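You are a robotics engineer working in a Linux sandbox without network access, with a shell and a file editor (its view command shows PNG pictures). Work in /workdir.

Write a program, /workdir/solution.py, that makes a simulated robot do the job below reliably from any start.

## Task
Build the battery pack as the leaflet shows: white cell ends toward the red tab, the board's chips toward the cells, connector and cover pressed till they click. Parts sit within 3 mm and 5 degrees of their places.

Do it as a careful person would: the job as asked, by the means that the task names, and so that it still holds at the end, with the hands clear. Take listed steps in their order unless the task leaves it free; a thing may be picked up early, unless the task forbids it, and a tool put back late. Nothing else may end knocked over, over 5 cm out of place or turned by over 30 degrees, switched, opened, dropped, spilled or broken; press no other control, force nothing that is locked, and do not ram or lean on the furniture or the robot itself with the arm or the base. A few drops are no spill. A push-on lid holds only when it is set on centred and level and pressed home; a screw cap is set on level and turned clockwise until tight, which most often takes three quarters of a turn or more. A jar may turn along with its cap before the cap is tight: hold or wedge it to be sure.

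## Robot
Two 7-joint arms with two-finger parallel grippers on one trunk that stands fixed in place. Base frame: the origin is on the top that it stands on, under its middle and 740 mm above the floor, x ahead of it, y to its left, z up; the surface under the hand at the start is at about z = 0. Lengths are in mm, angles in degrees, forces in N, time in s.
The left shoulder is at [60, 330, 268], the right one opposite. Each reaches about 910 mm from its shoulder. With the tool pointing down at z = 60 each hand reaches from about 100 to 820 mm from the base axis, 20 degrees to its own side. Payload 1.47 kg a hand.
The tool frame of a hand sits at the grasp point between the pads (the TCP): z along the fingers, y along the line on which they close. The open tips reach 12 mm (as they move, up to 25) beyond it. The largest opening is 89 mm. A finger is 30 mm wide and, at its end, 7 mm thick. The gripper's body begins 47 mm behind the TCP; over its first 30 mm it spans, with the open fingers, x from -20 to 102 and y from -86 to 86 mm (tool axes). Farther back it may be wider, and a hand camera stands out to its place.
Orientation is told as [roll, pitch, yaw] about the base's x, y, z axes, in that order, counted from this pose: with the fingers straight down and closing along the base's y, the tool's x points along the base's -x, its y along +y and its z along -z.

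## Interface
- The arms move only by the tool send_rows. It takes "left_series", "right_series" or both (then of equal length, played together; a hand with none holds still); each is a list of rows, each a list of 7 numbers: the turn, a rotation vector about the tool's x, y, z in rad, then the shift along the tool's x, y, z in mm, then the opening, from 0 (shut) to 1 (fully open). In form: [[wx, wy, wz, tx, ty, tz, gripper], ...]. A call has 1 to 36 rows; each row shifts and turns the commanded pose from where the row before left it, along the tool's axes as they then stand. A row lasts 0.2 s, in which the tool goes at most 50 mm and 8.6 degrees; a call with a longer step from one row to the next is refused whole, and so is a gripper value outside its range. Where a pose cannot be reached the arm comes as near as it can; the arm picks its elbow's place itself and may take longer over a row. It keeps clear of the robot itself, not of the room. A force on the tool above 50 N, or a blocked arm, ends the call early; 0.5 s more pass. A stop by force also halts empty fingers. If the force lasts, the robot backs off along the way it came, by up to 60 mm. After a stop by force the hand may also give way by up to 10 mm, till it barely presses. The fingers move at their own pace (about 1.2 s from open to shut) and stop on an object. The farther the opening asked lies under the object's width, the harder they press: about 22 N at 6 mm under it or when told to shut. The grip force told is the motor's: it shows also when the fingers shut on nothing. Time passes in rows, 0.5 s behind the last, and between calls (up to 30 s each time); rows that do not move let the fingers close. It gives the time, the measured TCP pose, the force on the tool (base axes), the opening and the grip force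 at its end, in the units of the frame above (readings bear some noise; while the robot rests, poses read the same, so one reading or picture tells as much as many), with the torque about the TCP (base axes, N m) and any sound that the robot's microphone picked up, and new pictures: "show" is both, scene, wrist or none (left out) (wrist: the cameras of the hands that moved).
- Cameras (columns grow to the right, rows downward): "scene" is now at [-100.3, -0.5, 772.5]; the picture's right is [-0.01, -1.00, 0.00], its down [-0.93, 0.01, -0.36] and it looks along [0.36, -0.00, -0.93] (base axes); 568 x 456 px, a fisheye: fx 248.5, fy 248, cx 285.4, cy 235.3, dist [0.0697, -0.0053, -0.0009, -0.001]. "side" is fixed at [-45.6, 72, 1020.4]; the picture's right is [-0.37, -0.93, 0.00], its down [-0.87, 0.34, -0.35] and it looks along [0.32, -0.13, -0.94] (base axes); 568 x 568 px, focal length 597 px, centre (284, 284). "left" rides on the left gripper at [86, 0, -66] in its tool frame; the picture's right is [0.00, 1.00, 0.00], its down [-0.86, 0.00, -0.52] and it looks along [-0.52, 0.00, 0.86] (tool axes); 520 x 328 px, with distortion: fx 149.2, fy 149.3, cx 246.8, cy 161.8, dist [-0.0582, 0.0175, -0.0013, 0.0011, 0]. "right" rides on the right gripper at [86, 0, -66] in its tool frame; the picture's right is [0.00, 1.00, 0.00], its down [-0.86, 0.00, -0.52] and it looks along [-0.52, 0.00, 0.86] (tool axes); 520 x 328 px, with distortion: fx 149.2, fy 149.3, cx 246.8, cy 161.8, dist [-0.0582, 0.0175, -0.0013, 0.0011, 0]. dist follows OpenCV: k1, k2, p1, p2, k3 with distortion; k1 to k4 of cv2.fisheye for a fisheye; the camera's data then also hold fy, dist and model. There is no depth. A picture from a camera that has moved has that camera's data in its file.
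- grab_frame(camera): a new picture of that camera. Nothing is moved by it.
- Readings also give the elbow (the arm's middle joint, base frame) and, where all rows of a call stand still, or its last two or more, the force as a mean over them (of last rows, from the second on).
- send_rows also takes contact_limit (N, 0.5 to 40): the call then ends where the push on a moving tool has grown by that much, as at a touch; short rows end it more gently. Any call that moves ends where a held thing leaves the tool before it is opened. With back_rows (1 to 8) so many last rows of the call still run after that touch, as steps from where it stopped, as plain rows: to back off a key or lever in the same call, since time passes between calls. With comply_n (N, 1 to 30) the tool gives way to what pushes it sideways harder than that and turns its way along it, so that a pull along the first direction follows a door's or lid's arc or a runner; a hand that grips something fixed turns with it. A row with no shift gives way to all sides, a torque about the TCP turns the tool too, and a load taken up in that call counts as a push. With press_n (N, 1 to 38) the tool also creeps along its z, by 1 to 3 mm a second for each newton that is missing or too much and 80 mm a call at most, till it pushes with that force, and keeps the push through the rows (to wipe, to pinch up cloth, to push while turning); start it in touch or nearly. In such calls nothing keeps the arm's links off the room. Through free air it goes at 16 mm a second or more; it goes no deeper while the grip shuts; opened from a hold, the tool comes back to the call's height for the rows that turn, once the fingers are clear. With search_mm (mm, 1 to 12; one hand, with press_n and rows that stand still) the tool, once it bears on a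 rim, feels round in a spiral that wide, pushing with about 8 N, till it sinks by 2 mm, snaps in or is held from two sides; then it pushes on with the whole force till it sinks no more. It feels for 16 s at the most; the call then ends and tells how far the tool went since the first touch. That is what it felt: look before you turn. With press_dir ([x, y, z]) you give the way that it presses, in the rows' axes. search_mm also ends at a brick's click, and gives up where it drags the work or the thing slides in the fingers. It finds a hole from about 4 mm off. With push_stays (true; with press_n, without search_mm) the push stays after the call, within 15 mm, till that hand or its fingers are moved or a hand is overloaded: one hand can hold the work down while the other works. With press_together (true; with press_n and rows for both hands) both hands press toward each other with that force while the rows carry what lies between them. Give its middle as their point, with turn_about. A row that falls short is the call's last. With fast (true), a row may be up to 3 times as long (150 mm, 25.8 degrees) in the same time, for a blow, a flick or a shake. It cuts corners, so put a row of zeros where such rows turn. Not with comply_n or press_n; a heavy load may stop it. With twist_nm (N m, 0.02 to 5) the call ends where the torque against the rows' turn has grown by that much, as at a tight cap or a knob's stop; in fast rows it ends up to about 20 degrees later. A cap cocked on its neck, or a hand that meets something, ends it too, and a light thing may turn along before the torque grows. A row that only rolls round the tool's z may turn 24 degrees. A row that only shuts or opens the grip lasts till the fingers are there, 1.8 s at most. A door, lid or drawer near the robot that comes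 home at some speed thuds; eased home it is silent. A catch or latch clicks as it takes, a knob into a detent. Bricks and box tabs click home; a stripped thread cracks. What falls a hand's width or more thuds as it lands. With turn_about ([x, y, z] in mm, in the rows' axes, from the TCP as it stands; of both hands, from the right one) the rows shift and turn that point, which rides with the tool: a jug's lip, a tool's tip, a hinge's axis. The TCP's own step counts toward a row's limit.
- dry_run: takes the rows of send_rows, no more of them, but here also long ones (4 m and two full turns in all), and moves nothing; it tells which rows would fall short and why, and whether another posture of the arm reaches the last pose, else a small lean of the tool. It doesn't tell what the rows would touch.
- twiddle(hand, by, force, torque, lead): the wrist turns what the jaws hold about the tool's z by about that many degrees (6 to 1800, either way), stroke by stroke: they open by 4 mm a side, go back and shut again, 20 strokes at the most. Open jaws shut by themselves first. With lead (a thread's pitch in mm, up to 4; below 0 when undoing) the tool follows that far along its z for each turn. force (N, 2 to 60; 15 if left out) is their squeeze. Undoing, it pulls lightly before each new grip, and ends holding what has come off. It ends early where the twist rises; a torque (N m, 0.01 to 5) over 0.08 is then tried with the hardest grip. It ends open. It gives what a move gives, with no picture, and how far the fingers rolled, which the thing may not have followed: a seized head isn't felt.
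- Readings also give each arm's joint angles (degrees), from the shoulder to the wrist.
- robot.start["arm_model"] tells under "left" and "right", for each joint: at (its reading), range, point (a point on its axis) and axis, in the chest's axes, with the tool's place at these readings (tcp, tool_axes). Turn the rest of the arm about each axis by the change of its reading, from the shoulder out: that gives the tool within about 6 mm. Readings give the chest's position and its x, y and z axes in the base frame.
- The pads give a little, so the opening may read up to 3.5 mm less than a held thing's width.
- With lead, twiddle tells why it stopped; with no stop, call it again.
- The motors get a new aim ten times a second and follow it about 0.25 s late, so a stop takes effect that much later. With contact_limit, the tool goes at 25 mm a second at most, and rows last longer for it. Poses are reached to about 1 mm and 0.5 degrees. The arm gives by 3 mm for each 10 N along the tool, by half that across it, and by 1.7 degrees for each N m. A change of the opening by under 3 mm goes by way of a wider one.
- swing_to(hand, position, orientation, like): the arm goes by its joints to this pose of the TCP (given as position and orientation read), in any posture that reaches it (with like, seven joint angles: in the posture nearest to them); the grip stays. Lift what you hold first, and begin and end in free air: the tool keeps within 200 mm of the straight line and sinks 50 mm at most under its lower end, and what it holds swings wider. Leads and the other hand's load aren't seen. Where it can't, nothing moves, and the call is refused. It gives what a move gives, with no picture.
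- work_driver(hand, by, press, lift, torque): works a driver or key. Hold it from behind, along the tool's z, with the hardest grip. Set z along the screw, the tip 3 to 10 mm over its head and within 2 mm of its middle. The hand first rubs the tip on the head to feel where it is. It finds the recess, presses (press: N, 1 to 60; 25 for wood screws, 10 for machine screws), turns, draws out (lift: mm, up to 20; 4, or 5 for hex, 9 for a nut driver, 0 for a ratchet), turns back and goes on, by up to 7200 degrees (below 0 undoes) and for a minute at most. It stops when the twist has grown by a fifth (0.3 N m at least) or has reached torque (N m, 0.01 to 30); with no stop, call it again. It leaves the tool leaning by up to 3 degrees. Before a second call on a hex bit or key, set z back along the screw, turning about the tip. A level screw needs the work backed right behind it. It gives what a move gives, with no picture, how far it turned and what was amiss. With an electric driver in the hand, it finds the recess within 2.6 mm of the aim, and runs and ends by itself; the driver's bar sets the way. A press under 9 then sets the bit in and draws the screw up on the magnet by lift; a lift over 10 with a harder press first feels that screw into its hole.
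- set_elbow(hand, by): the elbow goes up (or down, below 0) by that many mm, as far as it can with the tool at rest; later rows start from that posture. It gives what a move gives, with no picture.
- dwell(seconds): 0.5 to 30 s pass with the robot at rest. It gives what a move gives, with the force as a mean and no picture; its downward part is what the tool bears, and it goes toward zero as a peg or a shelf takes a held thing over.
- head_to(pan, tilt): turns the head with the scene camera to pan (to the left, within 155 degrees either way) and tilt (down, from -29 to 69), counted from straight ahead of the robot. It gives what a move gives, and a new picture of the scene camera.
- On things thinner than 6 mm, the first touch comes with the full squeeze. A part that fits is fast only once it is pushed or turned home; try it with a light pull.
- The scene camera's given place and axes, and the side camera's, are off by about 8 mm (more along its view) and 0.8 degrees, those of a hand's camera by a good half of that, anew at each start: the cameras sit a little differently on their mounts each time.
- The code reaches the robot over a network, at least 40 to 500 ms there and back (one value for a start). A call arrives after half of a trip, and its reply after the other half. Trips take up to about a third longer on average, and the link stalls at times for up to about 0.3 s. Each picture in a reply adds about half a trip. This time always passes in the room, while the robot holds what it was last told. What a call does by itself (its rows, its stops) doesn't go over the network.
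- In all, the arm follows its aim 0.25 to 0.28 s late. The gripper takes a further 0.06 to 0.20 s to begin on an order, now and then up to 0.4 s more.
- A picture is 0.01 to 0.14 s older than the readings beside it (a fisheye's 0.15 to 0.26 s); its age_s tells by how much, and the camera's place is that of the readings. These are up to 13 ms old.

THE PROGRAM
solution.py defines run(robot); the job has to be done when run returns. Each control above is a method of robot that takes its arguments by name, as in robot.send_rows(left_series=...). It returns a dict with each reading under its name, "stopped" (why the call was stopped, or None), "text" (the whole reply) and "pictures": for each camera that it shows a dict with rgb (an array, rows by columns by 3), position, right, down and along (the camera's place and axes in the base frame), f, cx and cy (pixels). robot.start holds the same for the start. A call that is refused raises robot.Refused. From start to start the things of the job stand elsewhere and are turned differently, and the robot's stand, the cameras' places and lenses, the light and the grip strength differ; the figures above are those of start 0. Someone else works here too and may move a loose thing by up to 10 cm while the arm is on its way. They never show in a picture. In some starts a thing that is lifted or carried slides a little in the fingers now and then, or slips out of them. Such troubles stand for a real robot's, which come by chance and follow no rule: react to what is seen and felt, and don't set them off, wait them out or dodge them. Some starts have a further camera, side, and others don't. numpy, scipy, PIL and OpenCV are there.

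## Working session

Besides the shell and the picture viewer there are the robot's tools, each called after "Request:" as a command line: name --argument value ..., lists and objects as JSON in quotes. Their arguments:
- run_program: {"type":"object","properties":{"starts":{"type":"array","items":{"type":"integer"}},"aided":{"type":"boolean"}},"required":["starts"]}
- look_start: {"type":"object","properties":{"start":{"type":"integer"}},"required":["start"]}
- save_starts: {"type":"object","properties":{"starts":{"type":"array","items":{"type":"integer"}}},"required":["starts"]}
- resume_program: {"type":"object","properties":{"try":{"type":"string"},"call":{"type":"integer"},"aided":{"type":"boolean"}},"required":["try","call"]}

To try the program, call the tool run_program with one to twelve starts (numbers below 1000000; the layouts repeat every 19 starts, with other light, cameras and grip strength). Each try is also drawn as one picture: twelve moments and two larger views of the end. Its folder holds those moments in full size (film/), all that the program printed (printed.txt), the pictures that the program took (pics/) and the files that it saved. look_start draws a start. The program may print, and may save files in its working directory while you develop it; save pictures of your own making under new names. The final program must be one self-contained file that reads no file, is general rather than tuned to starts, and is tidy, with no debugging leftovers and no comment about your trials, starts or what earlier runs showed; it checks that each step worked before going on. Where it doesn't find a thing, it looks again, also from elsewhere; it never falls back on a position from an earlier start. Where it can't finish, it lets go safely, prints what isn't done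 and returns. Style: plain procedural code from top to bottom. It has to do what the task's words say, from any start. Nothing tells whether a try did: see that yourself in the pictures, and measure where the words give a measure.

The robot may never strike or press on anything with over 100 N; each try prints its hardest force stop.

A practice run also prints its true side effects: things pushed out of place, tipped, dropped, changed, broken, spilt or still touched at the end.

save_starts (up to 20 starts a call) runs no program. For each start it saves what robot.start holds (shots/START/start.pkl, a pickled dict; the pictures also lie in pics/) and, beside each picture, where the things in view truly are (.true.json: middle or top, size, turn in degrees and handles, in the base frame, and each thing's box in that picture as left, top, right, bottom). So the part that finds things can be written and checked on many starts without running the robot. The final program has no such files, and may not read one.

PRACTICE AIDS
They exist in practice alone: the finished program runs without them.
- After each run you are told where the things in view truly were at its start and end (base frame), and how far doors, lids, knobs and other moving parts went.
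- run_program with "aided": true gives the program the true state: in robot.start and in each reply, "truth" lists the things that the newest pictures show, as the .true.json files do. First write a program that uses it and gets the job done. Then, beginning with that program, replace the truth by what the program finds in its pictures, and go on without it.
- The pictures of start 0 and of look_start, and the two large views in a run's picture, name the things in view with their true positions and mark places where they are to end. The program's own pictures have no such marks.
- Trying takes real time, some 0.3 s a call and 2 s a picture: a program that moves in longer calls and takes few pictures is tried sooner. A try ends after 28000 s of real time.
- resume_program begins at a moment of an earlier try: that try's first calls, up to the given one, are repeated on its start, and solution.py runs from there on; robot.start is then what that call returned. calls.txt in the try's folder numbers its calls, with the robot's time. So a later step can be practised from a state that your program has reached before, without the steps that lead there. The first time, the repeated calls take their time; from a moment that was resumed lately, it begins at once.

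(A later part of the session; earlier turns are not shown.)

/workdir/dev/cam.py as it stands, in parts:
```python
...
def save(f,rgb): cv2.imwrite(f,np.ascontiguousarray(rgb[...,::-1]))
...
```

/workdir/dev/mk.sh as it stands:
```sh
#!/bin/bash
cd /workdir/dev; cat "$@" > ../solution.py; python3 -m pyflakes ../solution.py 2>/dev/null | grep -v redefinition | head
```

Request:
run_program --starts '[256,257,258,259,260,261,262,263,264,265]'

```text
start 256: the program ran to its end; ended at 666 s after 408 calls; force stops 0; side effects: none; picture: runs/047_start256/film.png
truly, at the start (base frame, mm): battery shell middle [335.0, 34.0, 6.0], turned -90.0 degrees; battery cell middle [378.0, 210.0, 13.0], turned -112.0 degrees; battery cell middle [227.0, 151.0, 9.0], turned -74.0 degrees; battery cell middle [310.0, 471.0, 9.0], turned -59.0 degrees; battery cell middle [176.0, 251.0, 9.0], turned -147.0 degrees; battery cell middle [258.0, 378.0, 9.0], turned 101.0 degrees; battery cell middle [526.0, 278.0, 9.0], turned -71.0 degrees; contact plate middle [289.0, -169.0, 13.0], turned -73.0 degrees; contact plate middle [300.0, -207.0, 13.0], turned -73.0 degrees; contact plate middle [312.0, -245.0, 13.0], turned -73.0 degrees; contact plate middle [323.0, -283.0, 13.0], turned -73.0 degrees; protection board middle [368.0, -207.0, 13.0], turned -73.0 degrees; connector block middle [479.0, -363.0, 8.0], turned 159.0 degrees; battery cover middle [457.0, 29.0, 10.0], turned -86.0 degrees; leaflet middle [619.0, -9.0, 133.0], turned -90.0 degrees; ribbed cell holder middle [370.0, 302.0, 4.0], turned -90.0 degrees
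truly, at the end (base frame, mm): battery shell middle [337.0, 33.0, 6.0], turned -90.0 degrees; battery cell middle [336.0, 115.0, 12.0], turned -90.0 degrees; battery cell middle [335.0, 42.0, 12.0], turned -90.0 degrees; battery cell middle [313.0, 115.0, 12.0], turned -90.0 degrees; battery cell middle [313.0, 41.0, 12.0], turned -90.0 degrees; battery cell middle [313.0, -32.0, 12.0], turned -90.0 degrees; battery cell middle [335.0, -33.0, 12.0], turned -90.0 degrees; contact plate middle [324.0, 152.0, 12.0], turned 91.0 degrees; contact plate middle [325.0, 78.0, 12.0], turned -90.0 degrees; contact plate middle [325.0, 5.0, 12.0], turned -90.0 degrees; contact plate middle [325.0, -69.0, 12.0], turned 90.0 degrees; protection board middle [348.0, 42.0, 12.0], turned -90.0 degrees; connector block middle [365.0, -18.0, 11.0], turned 90.0 degrees; battery cover middle [326.0, 42.0, 16.0], turned -90.0 degrees

start 257: the program ran to its end; ended at 861 s after 567 calls; force stops 0; side effects: none; picture: runs/047_start257/film.png
truly, at the start (base frame, mm): battery shell middle [218.0, -85.0, 6.0], turned 74.0 degrees; battery cell middle [459.0, 326.0, 9.0], turned -37.0 degrees; battery cell middle [498.0, 237.0, 9.0], turned -19.0 degrees; battery cell middle [108.0, 206.0, 9.0], turned -71.0 degrees; battery cell middle [184.0, 119.0, 9.0], turned 57.0 degrees; battery cell middle [324.0, 212.0, 14.0], turned 102.0 degrees; battery cell middle [246.0, 321.0, 9.0], turned -6.0 degrees; contact plate middle [324.0, -293.0, 13.0], turned -73.0 degrees; contact plate middle [335.0, -331.0, 13.0], turned -73.0 degrees; contact plate middle [346.0, -370.0, 13.0], turned -73.0 degrees; contact plate middle [358.0, -408.0, 13.0], turned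 -73.0 degrees; protection board middle [403.0, -332.0, 13.0], turned -73.0 degrees; connector block middle [217.0, -282.0, 8.0], turned 54.0 degrees; battery cover middle [378.0, -85.0, 10.0], turned 95.0 degrees; leaflet middle [579.0, -58.0, 133.0], turned -90.0 degrees; slotted plate holder middle [365.0, -343.0, 5.0], turned -73.0 degrees
truly, at the end (base frame, mm): battery shell middle [228.0, -97.0, 6.0], turned 105.0 degrees; battery cell middle [251.0, -176.0, 12.0], turned 104.0 degrees; battery cell middle [236.0, -28.0, 12.0], turned 104.0 degrees; battery cell middle [254.0, -99.0, 12.0], turned 105.0 degrees; battery cell middle [233.0, -105.0, 12.0], turned 105.0 degrees; battery cell middle [214.0, -33.0, 12.0], turned 105.0 degrees; contact plate middle [270.0, -209.0, 12.0], turned -76.0 degrees; contact plate middle [215.0, 5.0, 12.0], turned -75.0 degrees; contact plate middle [233.0, -66.0, 12.0], turned 104.0 degrees; contact plate middle [252.0, -137.0, 12.0], turned -75.0 degrees; protection board middle [220.0, -108.0, 12.0], turned 104.0 degrees; connector block middle [188.0, -54.0, 11.0], turned -75.0 degrees; battery cover middle [241.0, -102.0, 16.0], turned 105.0 degrees
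Setback: the board slipped from the hand.
Setback: the board slipped from the hand.
Setback: the cell slipped from the hand.

start 258: the program ran to its end; ended at 793 s after 465 calls; force stops 0; side effects: none; picture: runs/047_start258/film.png
truly, at the start (base frame, mm): battery shell middle [173.0, 133.0, 6.0], turned -69.0 degrees; battery cell middle [552.0, 281.0, 9.0], turned 62.0 degrees; battery cell middle [383.0, -184.0, 9.0], turned -98.0 degrees; battery cell middle [360.0, 153.0, 13.0], turned -69.0 degrees; battery cell middle [246.0, -153.0, 9.0], turned -117.0 degrees; battery cell middle [366.0, 300.0, 9.0], turned 33.0 degrees; battery cell middle [294.0, -11.0, 9.0], turned -90.0 degrees; contact plate middle [366.0, -332.0, 13.0], turned -90.0 degrees; contact plate middle [366.0, -372.0, 13.0], turned -90.0 degrees; contact plate middle [367.0, -412.0, 13.0], turned -90.0 degrees; contact plate middle [367.0, -452.0, 13.0], turned -90.0 degrees; protection board middle [432.0, -392.0, 13.0], turned -90.0 degrees; connector block middle [139.0, -169.0, 8.0], turned 165.0 degrees; battery cover middle [472.0, -110.0, 10.0], turned -92.0 degrees; ribbed cell holder middle [370.0, 152.0, 4.0], turned -90.0 degrees; slotted plate holder middle [392.0, -392.0, 5.0], turned -90.0 degrees
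truly, at the end (base frame, mm): battery shell middle [231.0, 51.0, 6.0], turned -98.0 degrees; battery cell middle [220.0, -14.0, 12.0], turned -98.0 degrees; battery cell middle [230.0, 60.0, 12.0], turned -98.0 degrees; battery cell middle [219.0, 136.0, 12.0], turned -98.0 degrees; battery cell middle [208.0, 62.0, 12.0], turned -98.0 degrees; battery cell middle [198.0, -11.0, 12.0], turned -99.0 degrees; battery cell middle [241.0, 133.0, 12.0], turned -98.0 degrees; contact plate middle [204.0, -49.0, 12.0], turned -98.0 degrees; contact plate middle [215.0, 24.0, 12.0], turned 82.0 degrees; contact plate middle [224.0, 98.0, 12.0], turned -98.0 degrees; contact plate middle [235.0, 171.0, 12.0], turned -98.0 degrees; protection board middle [243.0, 58.0, 12.0], turned -98.0 degrees; connector block middle [252.0, -4.0, 11.0], turned -98.0 degrees; battery cover middle [222.0, 61.0, 16.0], turned 82.0 degrees

start 259: the program ran to its end; ended at 859 s after 530 calls; force stops 0; side effects: none; picture: runs/047_start259/film.png
truly, at the start (base frame, mm): battery shell middle [158.0, 75.0, 6.0], turned 75.0 degrees; battery cell middle [215.0, 324.0, 9.0], turned -132.0 degrees; battery cell middle [306.0, 129.0, 9.0], turned -126.0 degrees; battery cell middle [295.0, -15.0, 9.0], turned 5.0 degrees; battery cell middle [329.0, 359.0, 13.0], turned 85.0 degrees; battery cell middle [430.0, 434.0, 9.0], turned -65.0 degrees; battery cell middle [181.0, 417.0, 9.0], turned -103.0 degrees; contact plate middle [247.0, -185.0, 13.0], turned -97.0 degrees; contact plate middle [242.0, -225.0, 13.0], turned -97.0 degrees; contact plate middle [237.0, -265.0, 13.0], turned -97.0 degrees; contact plate middle [232.0, -304.0, 13.0], turned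 -97.0 degrees; protection board middle [304.0, -253.0, 13.0], turned -97.0 degrees; connector block middle [232.0, -116.0, 8.0], turned 132.0 degrees; battery cover middle [415.0, 42.0, 10.0], turned -90.0 degrees; leaflet middle [566.0, 96.0, 133.0], turned -87.0 degrees; ribbed cell holder middle [356.0, 298.0, 4.0], turned -91.0 degrees
truly, at the end (base frame, mm): battery shell middle [173.0, 48.0, 6.0], turned 76.0 degrees; battery cell middle [192.0, 111.0, 12.0], turned 75.0 degrees; battery cell middle [155.0, -32.0, 12.0], turned 75.0 degrees; battery cell middle [175.0, -37.0, 12.0], turned 76.0 degrees; battery cell middle [194.0, 34.0, 12.0], turned 75.0 degrees; battery cell middle [172.0, 39.0, 12.0], turned 76.0 degrees; battery cell middle [213.0, 105.0, 12.0], turned 76.0 degrees; contact plate middle [156.0, -70.0, 12.0], turned 75.0 degrees; contact plate middle [175.0, 1.0, 12.0], turned 76.0 degrees; contact plate middle [193.0, 72.0, 12.0], turned 75.0 degrees; contact plate middle [212.0, 144.0, 12.0], turned -105.0 degrees; protection board middle [160.0, 42.0, 12.0], turned 76.0 degrees; connector block middle [159.0, 105.0, 11.0], turned -104.0 degrees; battery cover middle [181.0, 37.0, 16.0], turned -104.0 degrees
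Setback: the plate slipped from the hand.
Setback: the cell slipped from the hand.
Setback: the cell lies otherwise than it seemed.
Setback: the cell is not where it was last seen.

start 260: the program ran to its end; ended at 670 s after 452 calls; force stops 0; side effects: none; picture: runs/047_start260/film.png
truly, at the start (base frame, mm): battery shell middle [208.0, 96.0, 6.0], turned -136.0 degrees; battery cell middle [353.0, 356.0, 13.0], turned 121.0 degrees; battery cell middle [519.0, 379.0, 9.0], turned -35.0 degrees; battery cell middle [437.0, 326.0, 9.0], turned 28.0 degrees; battery cell middle [269.0, 221.0, 9.0], turned -145.0 degrees; battery cell middle [165.0, 389.0, 9.0], turned -11.0 degrees; battery cell middle [48.0, 229.0, 9.0], turned 62.0 degrees; contact plate middle [323.0, -104.0, 13.0], turned -101.0 degrees; contact plate middle [316.0, -143.0, 13.0], turned -101.0 degrees; contact plate middle [308.0, -182.0, 13.0], turned -101.0 degrees; contact plate middle [301.0, -222.0, 13.0], turned -101.0 degrees; protection board middle [376.0, -175.0, 13.0], turned -101.0 degrees; connector block middle [226.0, -169.0, 8.0], turned 131.0 degrees; battery cover middle [384.0, 92.0, 10.0], turned -95.0 degrees; leaflet middle [569.0, 67.0, 133.0], turned -88.0 degrees; ribbed cell holder middle [320.0, 352.0, 4.0], turned -90.0 degrees
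truly, at the end (base frame, mm): battery shell middle [210.0, 96.0, 6.0], turned -136.0 degrees; battery cell middle [200.0, 120.0, 12.0], turned -136.0 degrees; battery cell middle [267.0, 155.0, 12.0], turned -136.0 degrees; battery cell middle [215.0, 104.0, 12.0], turned -136.0 degrees; battery cell middle [253.0, 172.0, 12.0], turned -136.0 degrees; battery cell middle [162.0, 53.0, 12.0], turned -136.0 degrees; battery cell middle [252.0, 25.0, 9.0], turned 63.0 degrees; contact plate middle [287.0, 189.0, 12.0], turned -136.0 degrees; contact plate middle [234.0, 137.0, 12.0], turned -136.0 degrees; contact plate middle [180.0, 86.0, 12.0], turned 44.0 degrees; contact plate middle [128.0, 34.0, 12.0], turned 44.0 degrees; protection board middle [224.0, 95.0, 12.0], turned -136.0 degrees; connector block middle [226.0, -169.0, 8.0], turned 131.0 degrees; battery cover middle [384.0, 92.0, 10.0], turned -95.0 degrees
Setback: the cell did not drop into its bay.
Setback: the cell did not drop into its bay.
Setback: the right arm finds no way.
Setback: the right arm finds no way.
Setback: the right arm finds no way.
Setback: the right arm finds no way.
Setback: the right arm finds no way.
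Setback: the left arm finds no way.
Setback: the left arm finds no way.
Setback: the left arm finds no way.
Setback: the left arm finds no way.
Setback: the left arm finds no way.
Setback: the left arm finds no way.
Setback: the left arm finds no way.
Setback: the left arm finds no way.
Setback: the left arm finds no way.
Setback: the left arm finds no way.
Setback: the left arm finds no way.
Setback: the left arm finds no way.
Setback: the left arm finds no way.
Setback: the left arm finds no way.
Setback: the left arm finds no way.
Stopped: the left arm finds no way. Not built in: cell, connector, cover
Setback: the left arm finds no way.
Setback: the left arm finds no way.
Setback: the left arm finds no way.

start 261: the program ran to its end; ended at 746 s after 423 calls; force stops 0; side effects: none; picture: runs/047_start261/film.png
truly, at the start (base frame, mm): battery shell middle [351.0, -16.0, 6.0], turned -90.0 degrees; battery cell middle [463.0, 418.0, 9.0], turned -74.0 degrees; battery cell middle [390.0, 387.0, 9.0], turned -140.0 degrees; battery cell middle [137.0, 146.0, 9.0], turned -159.0 degrees; battery cell middle [232.0, 116.0, 9.0], turned 17.0 degrees; battery cell middle [490.0, 184.0, 9.0], turned 59.0 degrees; battery cell middle [345.0, 286.0, 13.0], turned 95.0 degrees; contact plate middle [286.0, -197.0, 13.0], turned -122.0 degrees; contact plate middle [265.0, -231.0, 13.0], turned -122.0 degrees; contact plate middle [244.0, -265.0, 13.0], turned -122.0 degrees; contact plate middle [223.0, -299.0, 13.0], turned -122.0 degrees; protection board middle [310.0, -282.0, 13.0], turned -122.0 degrees; connector block middle [272.0, 69.0, 8.0], turned -6.0 degrees; battery cover middle [445.0, 2.0, 10.0], turned -96.0 degrees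; leaflet middle [604.0, 7.0, 133.0], turned -92.0 degrees; ribbed cell holder middle [374.0, 241.0, 4.0], turned -85.0 degrees
truly, at the end (base frame, mm): battery shell middle [353.0, -18.0, 6.0], turned -90.0 degrees; battery cell middle [351.0, 64.0, 12.0], turned -90.0 degrees; battery cell middle [328.0, 64.0, 12.0], turned -90.0 degrees; battery cell middle [351.0, -83.0, 12.0], turned -90.0 degrees; battery cell middle [329.0, -10.0, 12.0], turned -90.0 degrees; battery cell middle [329.0, -84.0, 12.0], turned -90.0 degrees; battery cell middle [351.0, -10.0, 12.0], turned -90.0 degrees; contact plate middle [340.0, 28.0, 12.0], turned -90.0 degrees; contact plate middle [340.0, 101.0, 12.0], turned -90.0 degrees; contact plate middle [340.0, -46.0, 12.0], turned 90.0 degrees; contact plate middle [340.0, -120.0, 12.0], turned 90.0 degrees; protection board middle [364.0, -10.0, 12.0], turned -90.0 degrees; connector block middle [381.0, -70.0, 11.0], turned -90.0 degrees; battery cover middle [342.0, -10.0, 16.0], turned -90.0 degrees

start 262: the program ran to its end; ended at 644 s after 458 calls; force stops 0; side effects: none; picture: runs/047_start262/film.png
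truly, at the start (base frame, mm): battery shell middle [302.0, -42.0, 6.0], turned -84.0 degrees; battery cell middle [179.0, 148.0, 9.0], turned 79.0 degrees; battery cell middle [481.0, -18.0, 9.0], turned 61.0 degrees; battery cell middle [398.0, 4.0, 9.0], turned -125.0 degrees; battery cell middle [158.0, 373.0, 9.0], turned 50.0 degrees; battery cell middle [470.0, 274.0, 9.0], turned 111.0 degrees; battery cell middle [94.0, 222.0, 9.0], turned -127.0 degrees; contact plate middle [335.0, -241.0, 13.0], turned -111.0 degrees; contact plate middle [320.0, -279.0, 13.0], turned -111.0 degrees; contact plate middle [306.0, -316.0, 13.0], turned -111.0 degrees; contact plate middle [291.0, -353.0, 13.0], turned -111.0 degrees; protection board middle [374.0, -321.0, 13.0], turned -111.0 degrees; connector block middle [166.0, -205.0, 8.0], turned 73.0 degrees; battery cover middle [201.0, -23.0, 10.0], turned 93.0 degrees; slotted plate holder middle [336.0, -306.0, 5.0], turned -111.0 degrees; leaflet middle [629.0, -8.0, 133.0], turned -90.0 degrees
truly, at the end (base frame, mm): battery shell middle [304.0, -40.0, 6.0], turned -83.0 degrees; battery cell middle [270.0, 38.0, 12.0], turned -83.0 degrees; battery cell middle [301.0, -31.0, 12.0], turned -83.0 degrees; battery cell middle [292.0, 42.0, 12.0], turned -83.0 degrees; battery cell middle [288.0, -107.0, 12.0], turned -83.0 degrees; battery cell middle [279.0, -34.0, 12.0], turned -83.0 degrees; battery cell middle [310.0, -104.0, 12.0], turned -83.0 degrees; contact plate middle [276.0, 77.0, 12.0], turned -83.0 degrees; contact plate middle [286.0, 4.0, 12.0], turned -83.0 degrees; contact plate middle [295.0, -70.0, 12.0], turned 97.0 degrees; contact plate middle [303.0, -143.0, 12.0], turned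 -83.0 degrees; protection board middle [314.0, -30.0, 12.0], turned -83.0 degrees; connector block middle [338.0, -87.0, 11.0], turned -83.0 degrees; battery cover middle [292.0, -33.0, 16.0], turned 97.0 degrees
Setback: the board did not go home.

start 263: the program ran to its end; ended at 634 s after 407 calls; force stops 0; side effects: none; picture: runs/047_start263/film.png
truly, at the start (base frame, mm): battery shell middle [364.0, 10.0, 6.0], turned -96.0 degrees; battery cell middle [205.0, 106.0, 9.0], turned -11.0 degrees; battery cell middle [289.0, 436.0, 9.0], turned 116.0 degrees; battery cell middle [212.0, 231.0, 9.0], turned -94.0 degrees; battery cell middle [169.0, -16.0, 9.0], turned 76.0 degrees; battery cell middle [485.0, 235.0, 9.0], turned -92.0 degrees; battery cell middle [440.0, 382.0, 9.0], turned 46.0 degrees; contact plate middle [366.0, -185.0, 13.0], turned -94.0 degrees; contact plate middle [363.0, -225.0, 13.0], turned -94.0 degrees; contact plate middle [361.0, -265.0, 13.0], turned -94.0 degrees; contact plate middle [358.0, -305.0, 13.0], turned -94.0 degrees; protection board middle [427.0, -250.0, 13.0], turned -94.0 degrees; connector block middle [236.0, -347.0, 8.0], turned -117.0 degrees; battery cover middle [472.0, -3.0, 10.0], turned -91.0 degrees; slotted plate holder middle [387.0, -247.0, 5.0], turned -94.0 degrees; ribbed cell holder middle [370.0, 252.0, 4.0], turned -90.0 degrees
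truly, at the end (base frame, mm): battery shell middle [367.0, 10.0, 6.0], turned -96.0 degrees; battery cell middle [373.0, 93.0, 12.0], turned -96.0 degrees; battery cell middle [358.0, -54.0, 12.0], turned -96.0 degrees; battery cell middle [351.0, 95.0, 12.0], turned -95.0 degrees; battery cell middle [365.0, 19.0, 12.0], turned -96.0 degrees; battery cell middle [335.0, -52.0, 12.0], turned -96.0 degrees; battery cell middle [343.0, 22.0, 12.0], turned -95.0 degrees; contact plate middle [358.0, 57.0, 12.0], turned -95.0 degrees; contact plate middle [365.0, 130.0, 12.0], turned 85.0 degrees; contact plate middle [351.0, -17.0, 12.0], turned -96.0 degrees; contact plate middle [344.0, -90.0, 12.0], turned -95.0 degrees; protection board middle [378.0, 18.0, 12.0], turned -96.0 degrees; connector block middle [389.0, -44.0, 11.0], turned -96.0 degrees; battery cover middle [356.0, 20.0, 16.0], turned -96.0 degrees

start 264: the program ran to its end; ended at 1343 s after 797 calls; force stops 1, the hardest at 50 N; side effects: none; picture: runs/047_start264/film.png
truly, at the start (base frame, mm): battery shell middle [323.0, 15.0, 6.0], turned -91.0 degrees; battery cell middle [72.0, 131.0, 9.0], turned -35.0 degrees; battery cell middle [110.0, 419.0, 9.0], turned 177.0 degrees; battery cell middle [537.0, 372.0, 9.0], turned -1.0 degrees; battery cell middle [116.0, 68.0, 9.0], turned 11.0 degrees; battery cell middle [222.0, 74.0, 9.0], turned -86.0 degrees; battery cell middle [455.0, 349.0, 9.0], turned 58.0 degrees; contact plate middle [235.0, -164.0, 13.0], turned -119.0 degrees; contact plate middle [215.0, -199.0, 13.0], turned -119.0 degrees; contact plate middle [196.0, -234.0, 13.0], turned -119.0 degrees; contact plate middle [177.0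, -269.0, 13.0], turned -119.0 degrees; protection board middle [263.0, -248.0, 13.0], turned -119.0 degrees; connector block middle [149.0, -50.0, 8.0], turned -156.0 degrees; battery cover middle [410.0, 36.0, 10.0], turned -89.0 degrees; leaflet middle [565.0, 51.0, 133.0], turned -90.0 degrees; ribbed cell holder middle [320.0, 302.0, 4.0], turned -90.0 degrees
truly, at the end (base frame, mm): battery shell middle [325.0, 14.0, 6.0], turned -92.0 degrees; battery cell middle [72.0, 131.0, 9.0], turned -35.0 degrees; battery cell middle [110.0, 419.0, 9.0], turned 177.0 degrees; battery cell middle [537.0, 372.0, 9.0], turned -1.0 degrees; battery cell middle [116.0, 68.0, 9.0], turned 11.0 degrees; battery cell middle [222.0, 74.0, 9.0], turned -86.0 degrees; battery cell middle [455.0, 349.0, 9.0], turned 58.0 degrees; contact plate middle [315.0, 133.0, 12.0], turned -92.0 degrees; contact plate middle [299.0, -38.0, 5.0], turned -27.0 degrees; contact plate middle [196.0, -235.0, 13.0], turned -118.0 degrees; contact plate middle [177.0, -270.0, 13.0], turned -118.0 degrees; protection board middle [262.0, -249.0, 13.0], turned -118.0 degrees; connector block middle [149.0, -50.0, 8.0], turned -156.0 degrees; battery cover middle [410.0, 36.0, 10.0], turned -89.0 degrees
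Setback: the plate slipped from the hand.
Setback: the fingers did not get down to the plate.
Setback: the fingers did not get down to the plate.
Setback: the plate lies otherwise than it seemed.
Setback: the plate is not where it was last seen.
Setback: the plate is not where it was last seen.
Setback: the left arm finds no way.
Stopped: the plate that got away cannot be had back. Not built in: plate, plate, plate, board, cell, cell, cell, cell, cell, cell, connector, cover

start 265: the program ran to its end; ended at 712 s after 436 calls; force stops 0; side effects: none; picture: runs/047_start265/film.png
truly, at the start (base frame, mm): battery shell middle [301.0, -157.0, 6.0], turned -86.0 degrees; battery cell middle [79.0, 100.0, 9.0], turned -128.0 degrees; battery cell middle [309.0, 312.0, 9.0], turned 156.0 degrees; battery cell middle [436.0, 148.0, 9.0], turned 101.0 degrees; battery cell middle [212.0, 166.0, 9.0], turned -108.0 degrees; battery cell middle [78.0, -60.0, 9.0], turned -55.0 degrees; battery cell middle [183.0, -175.0, 9.0], turned -54.0 degrees; contact plate middle [307.0, -341.0, 13.0], turned -83.0 degrees; contact plate middle [312.0, -381.0, 13.0], turned -83.0 degrees; contact plate middle [317.0, -420.0, 13.0], turned -83.0 degrees; contact plate middle [321.0, -460.0, 13.0], turned -83.0 degrees; protection board middle [379.0, -393.0, 13.0], turned -83.0 degrees; connector block middle [213.0, -310.0, 8.0], turned 59.0 degrees; battery cover middle [408.0, -86.0, 10.0], turned -91.0 degrees; leaflet middle [558.0, -149.0, 133.0], turned -89.0 degrees; slotted plate holder middle [339.0, -397.0, 5.0], turned -83.0 degrees
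truly, at the end (base frame, mm): battery shell middle [303.0, -158.0, 6.0], turned -86.0 degrees; battery cell middle [306.0, -223.0, 12.0], turned -86.0 degrees; battery cell middle [279.0, -151.0, 12.0], turned -86.0 degrees; battery cell middle [301.0, -149.0, 12.0], turned -86.0 degrees; battery cell middle [295.0, -76.0, 12.0], turned -86.0 degrees; battery cell middle [284.0, -225.0, 12.0], turned -86.0 degrees; battery cell middle [273.0, -78.0, 12.0], turned -86.0 degrees; contact plate middle [297.0, -261.0, 12.0], turned -86.0 degrees; contact plate middle [293.0, -187.0, 12.0], turned -86.0 degrees; contact plate middle [287.0, -113.0, 12.0], turned -86.0 degrees; contact plate middle [281.0, -40.0, 12.0], turned -86.0 degrees; protection board middle [313.0, -148.0, 12.0], turned -86.0 degrees; connector block middle [335.0, -207.0, 11.0], turned -86.0 degrees; battery cover middle [292.0, -150.0, 16.0], turned -86.0 degrees
Setback: the fingers did not get down to the board.
Setback: the cell slipped from the hand.
```

View /workdir/runs/047_start260/film.png

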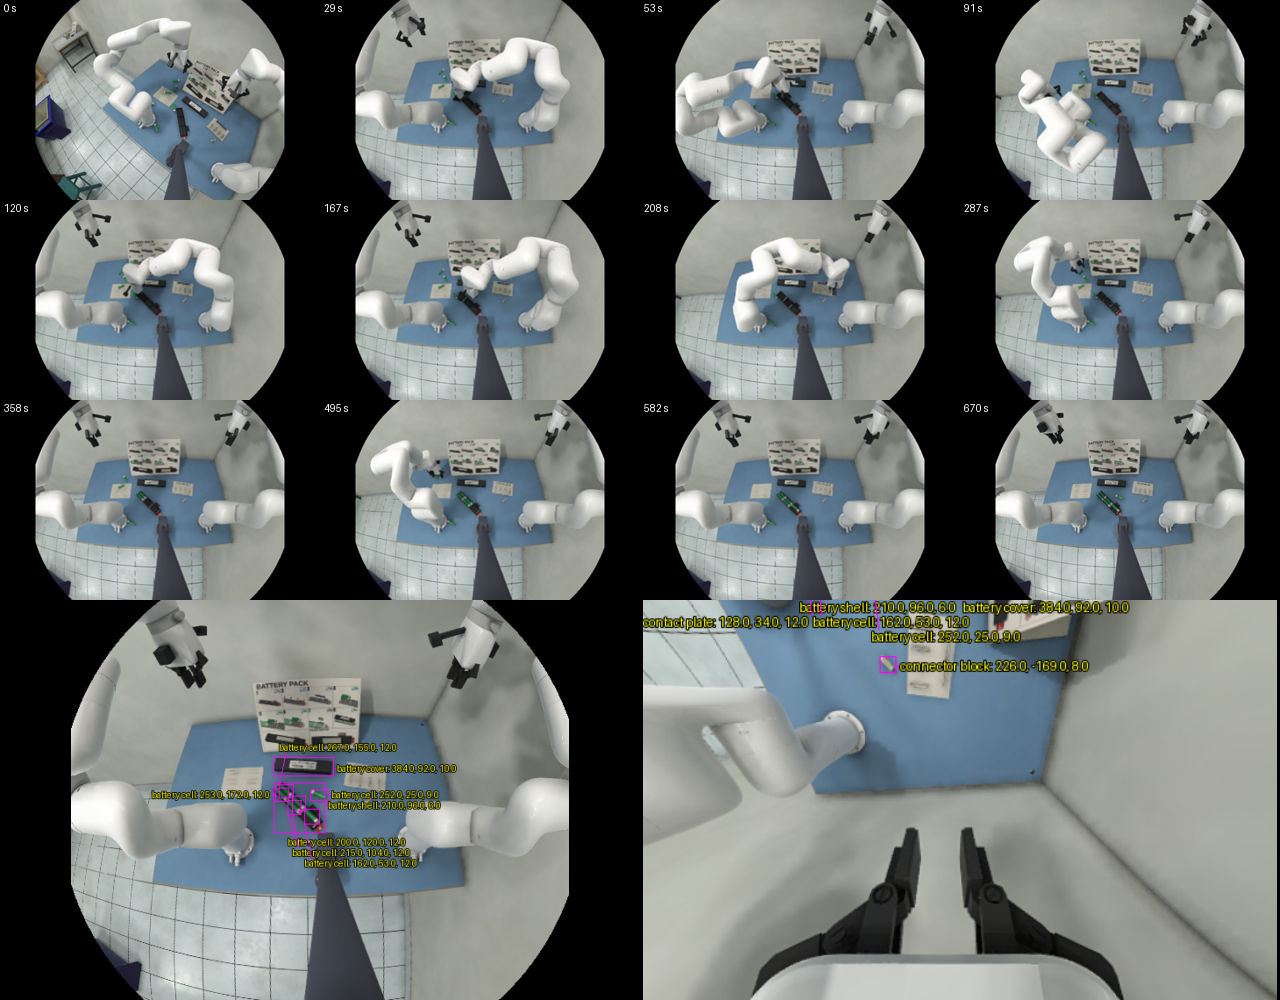

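View /workdir/runs/047_start264/film.png

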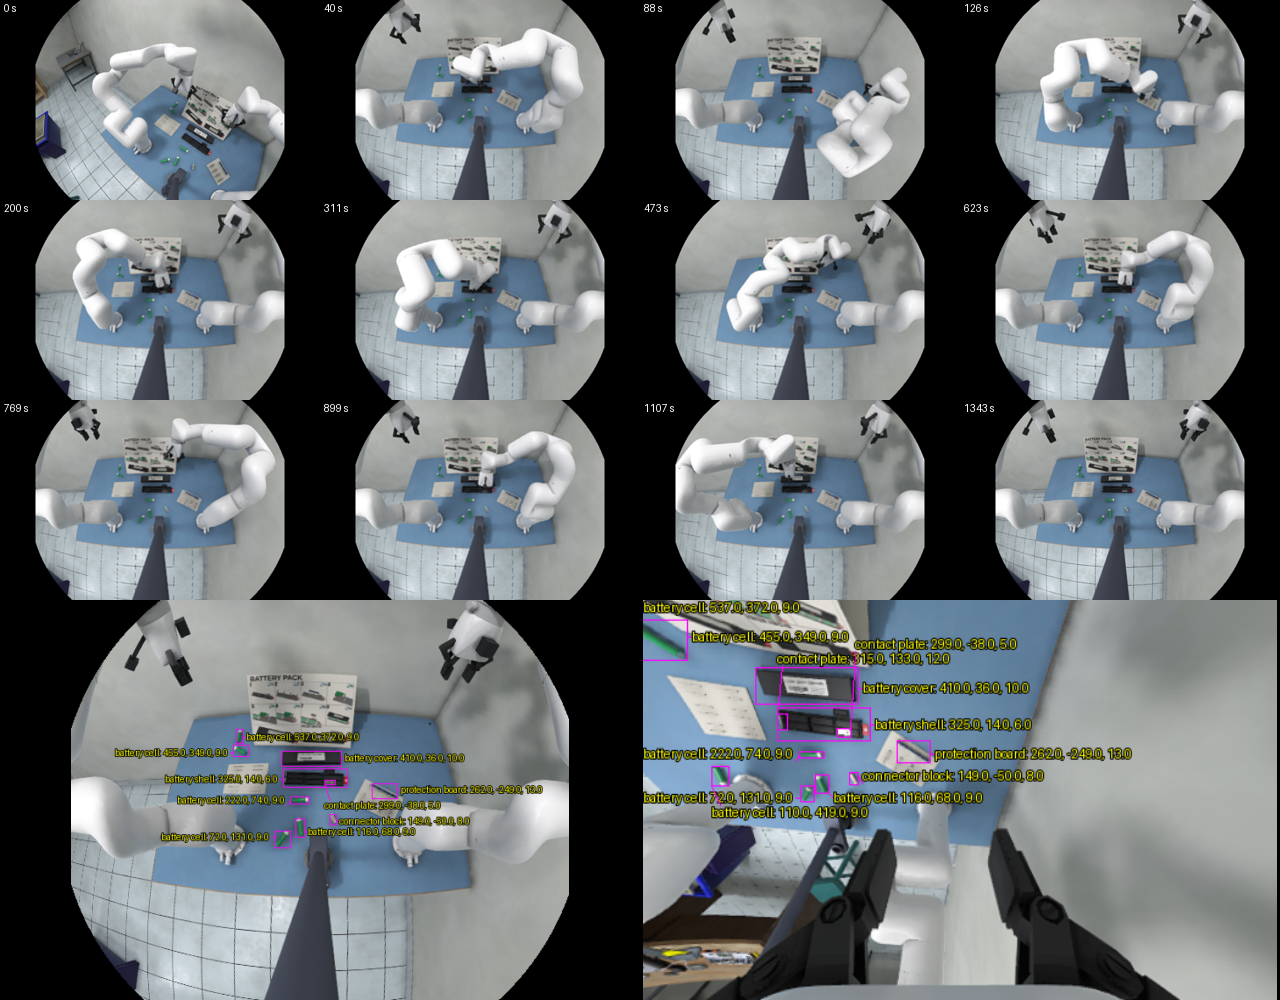

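```bash
cd /workdir; ls runs/047_start260/pics | grep png | tr '\n' ' '; echo; tail -110 runs/047_start260/calls.txt | tr '\n' ';'; echo; echo; ls runs/047_start264/pics | grep png | tr '\n' ' '; cat dev/mont.py
```

```text
000_left.png 000_right.png 000_scene.png 000_side.png 001_scene.png 004_scene.png 007_left.png 011_right.png 013_right.png 016_right.png 018_right.png 021_right.png 023_right.png 026_right.png 028_right.png 032_left.png 035_left.png 037_left.png 039_left.png 042_left.png 044_left.png 047_left.png 049_left.png 054_right.png 056_right.png 059_right.png 062_right.png 066_left.png 069_left.png 071_left.png 074_left.png 079_right.png 088_right.png 105_right.png 108_right.png 118_right.png 134_right.png 137_right.png 146_right.png 162_right.png 168_left.png 178_left.png 193_left.png 197_left.png 205_left.png 225_left.png 229_left.png 237_left.png 240_left.png 254_left.png 256_left.png 262_right.png 269_right.png 271_right.png 285_right.png 287_right.png 291_left.png 298_left.png 300_left.png 316_left.png 319_left.png 322_left.png 337_left.png 339_left.png 341_left.png 348_left.png 351_left.png 364_left.png 366_left.png 370_left.png 386_left.png 394_left.png 397_left.png 413_left.png 415_left.png 419_left.png 434_left.png 436_left.png 482_left.png 
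325 465.8 s send_rows;326 468.8 s swing_to;327 469.5 s send_rows;328 470.8 s send_rows;329 471.5 s send_rows;330 473.7 s send_rows;331 474.9 s send_rows;332 476.1 s send_rows;333 477.1 s send_rows;334 479.0 s swing_to;335 480.0 s send_rows;336 482.3 s send_rows;337 483.8 s send_rows;338 485.0 s send_rows;339 485.9 s send_rows;340 487.6 s send_rows;341 489.0 s swing_to;342 490.3 s swing_to;343 491.1 s send_rows;344 492.3 s send_rows;345 493.0 s send_rows;346 495.0 s send_rows;347 496.9 s send_rows;348 498.1 s send_rows;349 499.1 s send_rows;350 499.9 s send_rows;351 501.5 s swing_to;352 503.4 s swing_to;353 504.1 s send_rows;354 505.1 s send_rows;355 505.9 s send_rows;356 506.6 s send_rows;357 508.0 s send_rows;358 509.0 s send_rows;359 509.9 s send_rows;360 511.7 s send_rows;361 513.3 s send_rows;362 514.8 s send_rows;363 516.4 s send_rows;364 517.8 s send_rows;365 518.6 s send_rows;366 520.4 s send_rows;367 522.5 s swing_to;368 523.3 s send_rows;369 524.8 s swing_to;370 525.6 s send_rows;371 527.3 s send_rows;372 530.2 s swing_to;373 533.0 s swing_to;374 533.8 s send_rows;375 534.7 s send_rows;376 535.5 s send_rows;377 536.3 s send_rows;378 537.7 s send_rows;379 539.2 s send_rows;380 540.4 s send_rows;381 541.4 s send_rows;382 543.1 s send_rows;383 545.0 s send_rows;384 546.5 s send_rows;385 547.9 s send_rows;386 548.7 s send_rows;387 550.5 s send_rows;388 551.3 s send_rows;389 553.5 s swing_to;390 554.3 s send_rows;391 557.3 s swing_to;392 558.9 s send_rows;393 560.4 s swing_to;394 562.4 s swing_to;395 563.4 s swing_to;396 565.9 s swing_to;397 566.9 s send_rows;398 570.2 s swing_to;399 571.5 s swing_to;400 578.2 s swing_to;401 579.4 s swing_to;402 581.9 s swing_to;403 583.4 s send_rows;404 587.2 s swing_to;405 589.0 s swing_to;406 590.1 s swing_to;407 595.6 s swing_to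;408 597.4 s send_rows;409 600.4 s swing_to;410 602.0 s swing_to;411 603.6 s swing_to;412 605.2 s swing_to;413 606.9 s swing_to;414 608.6 s swing_to;415 610.1 s swing_to;416 611.3 s swing_to;417 612.1 s send_rows;418 613.2 s send_rows;419 614.0 s send_rows;420 616.0 s send_rows;421 617.2 s send_rows;422 618.4 s send_rows;423 619.4 s send_rows;424 650.8 s swing_to;425 652.7 s swing_to;426 655.2 s swing_to;427 657.6 s swing_to;428 660.6 s swing_to;429 661.6 s send_rows;430 663.7 s send_rows;431 664.9 s send_rows;432 666.1 s send_rows;433 667.1 s send_rows;434 670.3 s swing_to;

000_left.png 000_right.png 000_scene.png 000_side.png 001_scene.png 005_scene.png 008_left.png 012_right.png 014_right.png 017_right.png 019_right.png 022_right.png 024_right.png 027_right.png 029_right.png 033_left.png 037_left.png 039_left.png 042_left.png 044_left.png 047_left.png 049_left.png 052_left.png 056_right.png 059_right.png 063_right.png 065_right.png 070_left.png 072_left.png 075_left.png 078_left.png 082_left.png 091_left.png 108_left.png 112_left.png 124_left.png 134_left.png 146_left.png 179_left.png 189_left.png 201_left.png 231_left.png 242_left.png 253_left.png 264_right.png 277_left.png 289_right.png 301_right.png 307_left.png 315_left.png 323_left.png 329_right.png 341_right.png 356_right.png 367_right.png 369_right.png 387_right.png 398_right.png 400_right.png 410_right.png 421_right.png 423_right.png 434_left.png 446_left.png 449_right.png 451_right.png 454_left.png 458_right.png 461_left.png 463_left.png 466_right.png 469_right.png 471_right.png 482_right.png 492_right.png 494_right.png 505_right.png 507_right.png 517_right.png 527_right.png 529_right.png 541_left.png 554_right.png 565_right.png 575_right.png 585_right.png 596_right.png 606_right.png 617_left.png 629_left.png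 642_right.png 652_right.png 664_left.png 675_right.png 678_left.png 681_right.png 685_left.png 688_right.png 691_left.png 694_right.png 704_right.png 716_left.png 727_right.png 738_right.png 747_right.png 759_right.png 770_left.png 781_left.png 795_right.png 805_right.png 816_left.png 827_right.png 830_left.png 834_right.png 837_left.png 840_right.png 843_left.png import sys
from cam import *
d=sys.argv[1]; names=sys.argv[2].split(','); box=[int(v) for v in sys.argv[3].split(',')] if len(sys.argv)>3 else [0,0,520,328]; s=float(sys.argv[4]) if len(sys.argv)>4 else 1.5; nc=int(sys.argv[5]) if len(sys.argv)>5 else 2
ims=[]
for n in names:
    i=load(f'{d}/{n}.pkl')['pic']['rgb'][box[1]:box[3],box[0]:box[2]]
    i=cv2.resize(np.ascontiguousarray(i),None,fx=s,fy=s,interpolation=cv2.INTER_CUBIC); cv2.putText(i,n,(5,20),0,.7,(255,255,0),2); ims.append(i)
while len(ims)%nc: ims.append(ims[0]*0)
save('../tmp/a.png',np.vstack([np.hstack(ims[k:k+nc]) for k in range(0,len(ims),nc)]))
```

```bash
cd /workdir; cat > dev/pm.py <<'E'
"""pm.py run n1,n2,... [cols] [scale] -> tmp/a.png from a run's pics/"""
import sys,glob
from PIL import Image, ImageDraw
d='/workdir/runs/'+sys.argv[1]+'/pics/'; ns=sys.argv[2].split(','); nc=int(sys.argv[3]) if len(sys.argv)>3 else 4; s=float(sys.argv[4]) if len(sys.argv)>4 else 1
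w,h=int(520*s),int(328*s); W=Image.new('RGB',(w*nc,h*-(-len(ns)//nc)))
for i,n in enumerate(ns):
    f=glob.glob(d+'%03d_*.png'%int(n))[0]; im=Image.open(f).convert('RGB').resize((w,h),Image.LANCZOS); ImageDraw.Draw(im).text((5,5),f.split('/')[-1],fill=(255,255,0)); W.paste(im,((i%nc)*w,(i//nc)*h))
W.save('/workdir/tmp/'+(sys.argv[5] if len(sys.argv)>5 else 'a')+'.png')
E
python3 dev/pm.py 047_start264 112,124,134,146,179,189,201,231,242,253,264,277,367,369,398,400 4 1 a;  python3 dev/pm.py 047_start260 316,319,322,337,339,341,348,351,364,366,370,386,394,397,413,415,419,434,436,482 4 1 b; cd dev; ./mk.sh src/*.py z_dev.py
```

```text
(no output)
```

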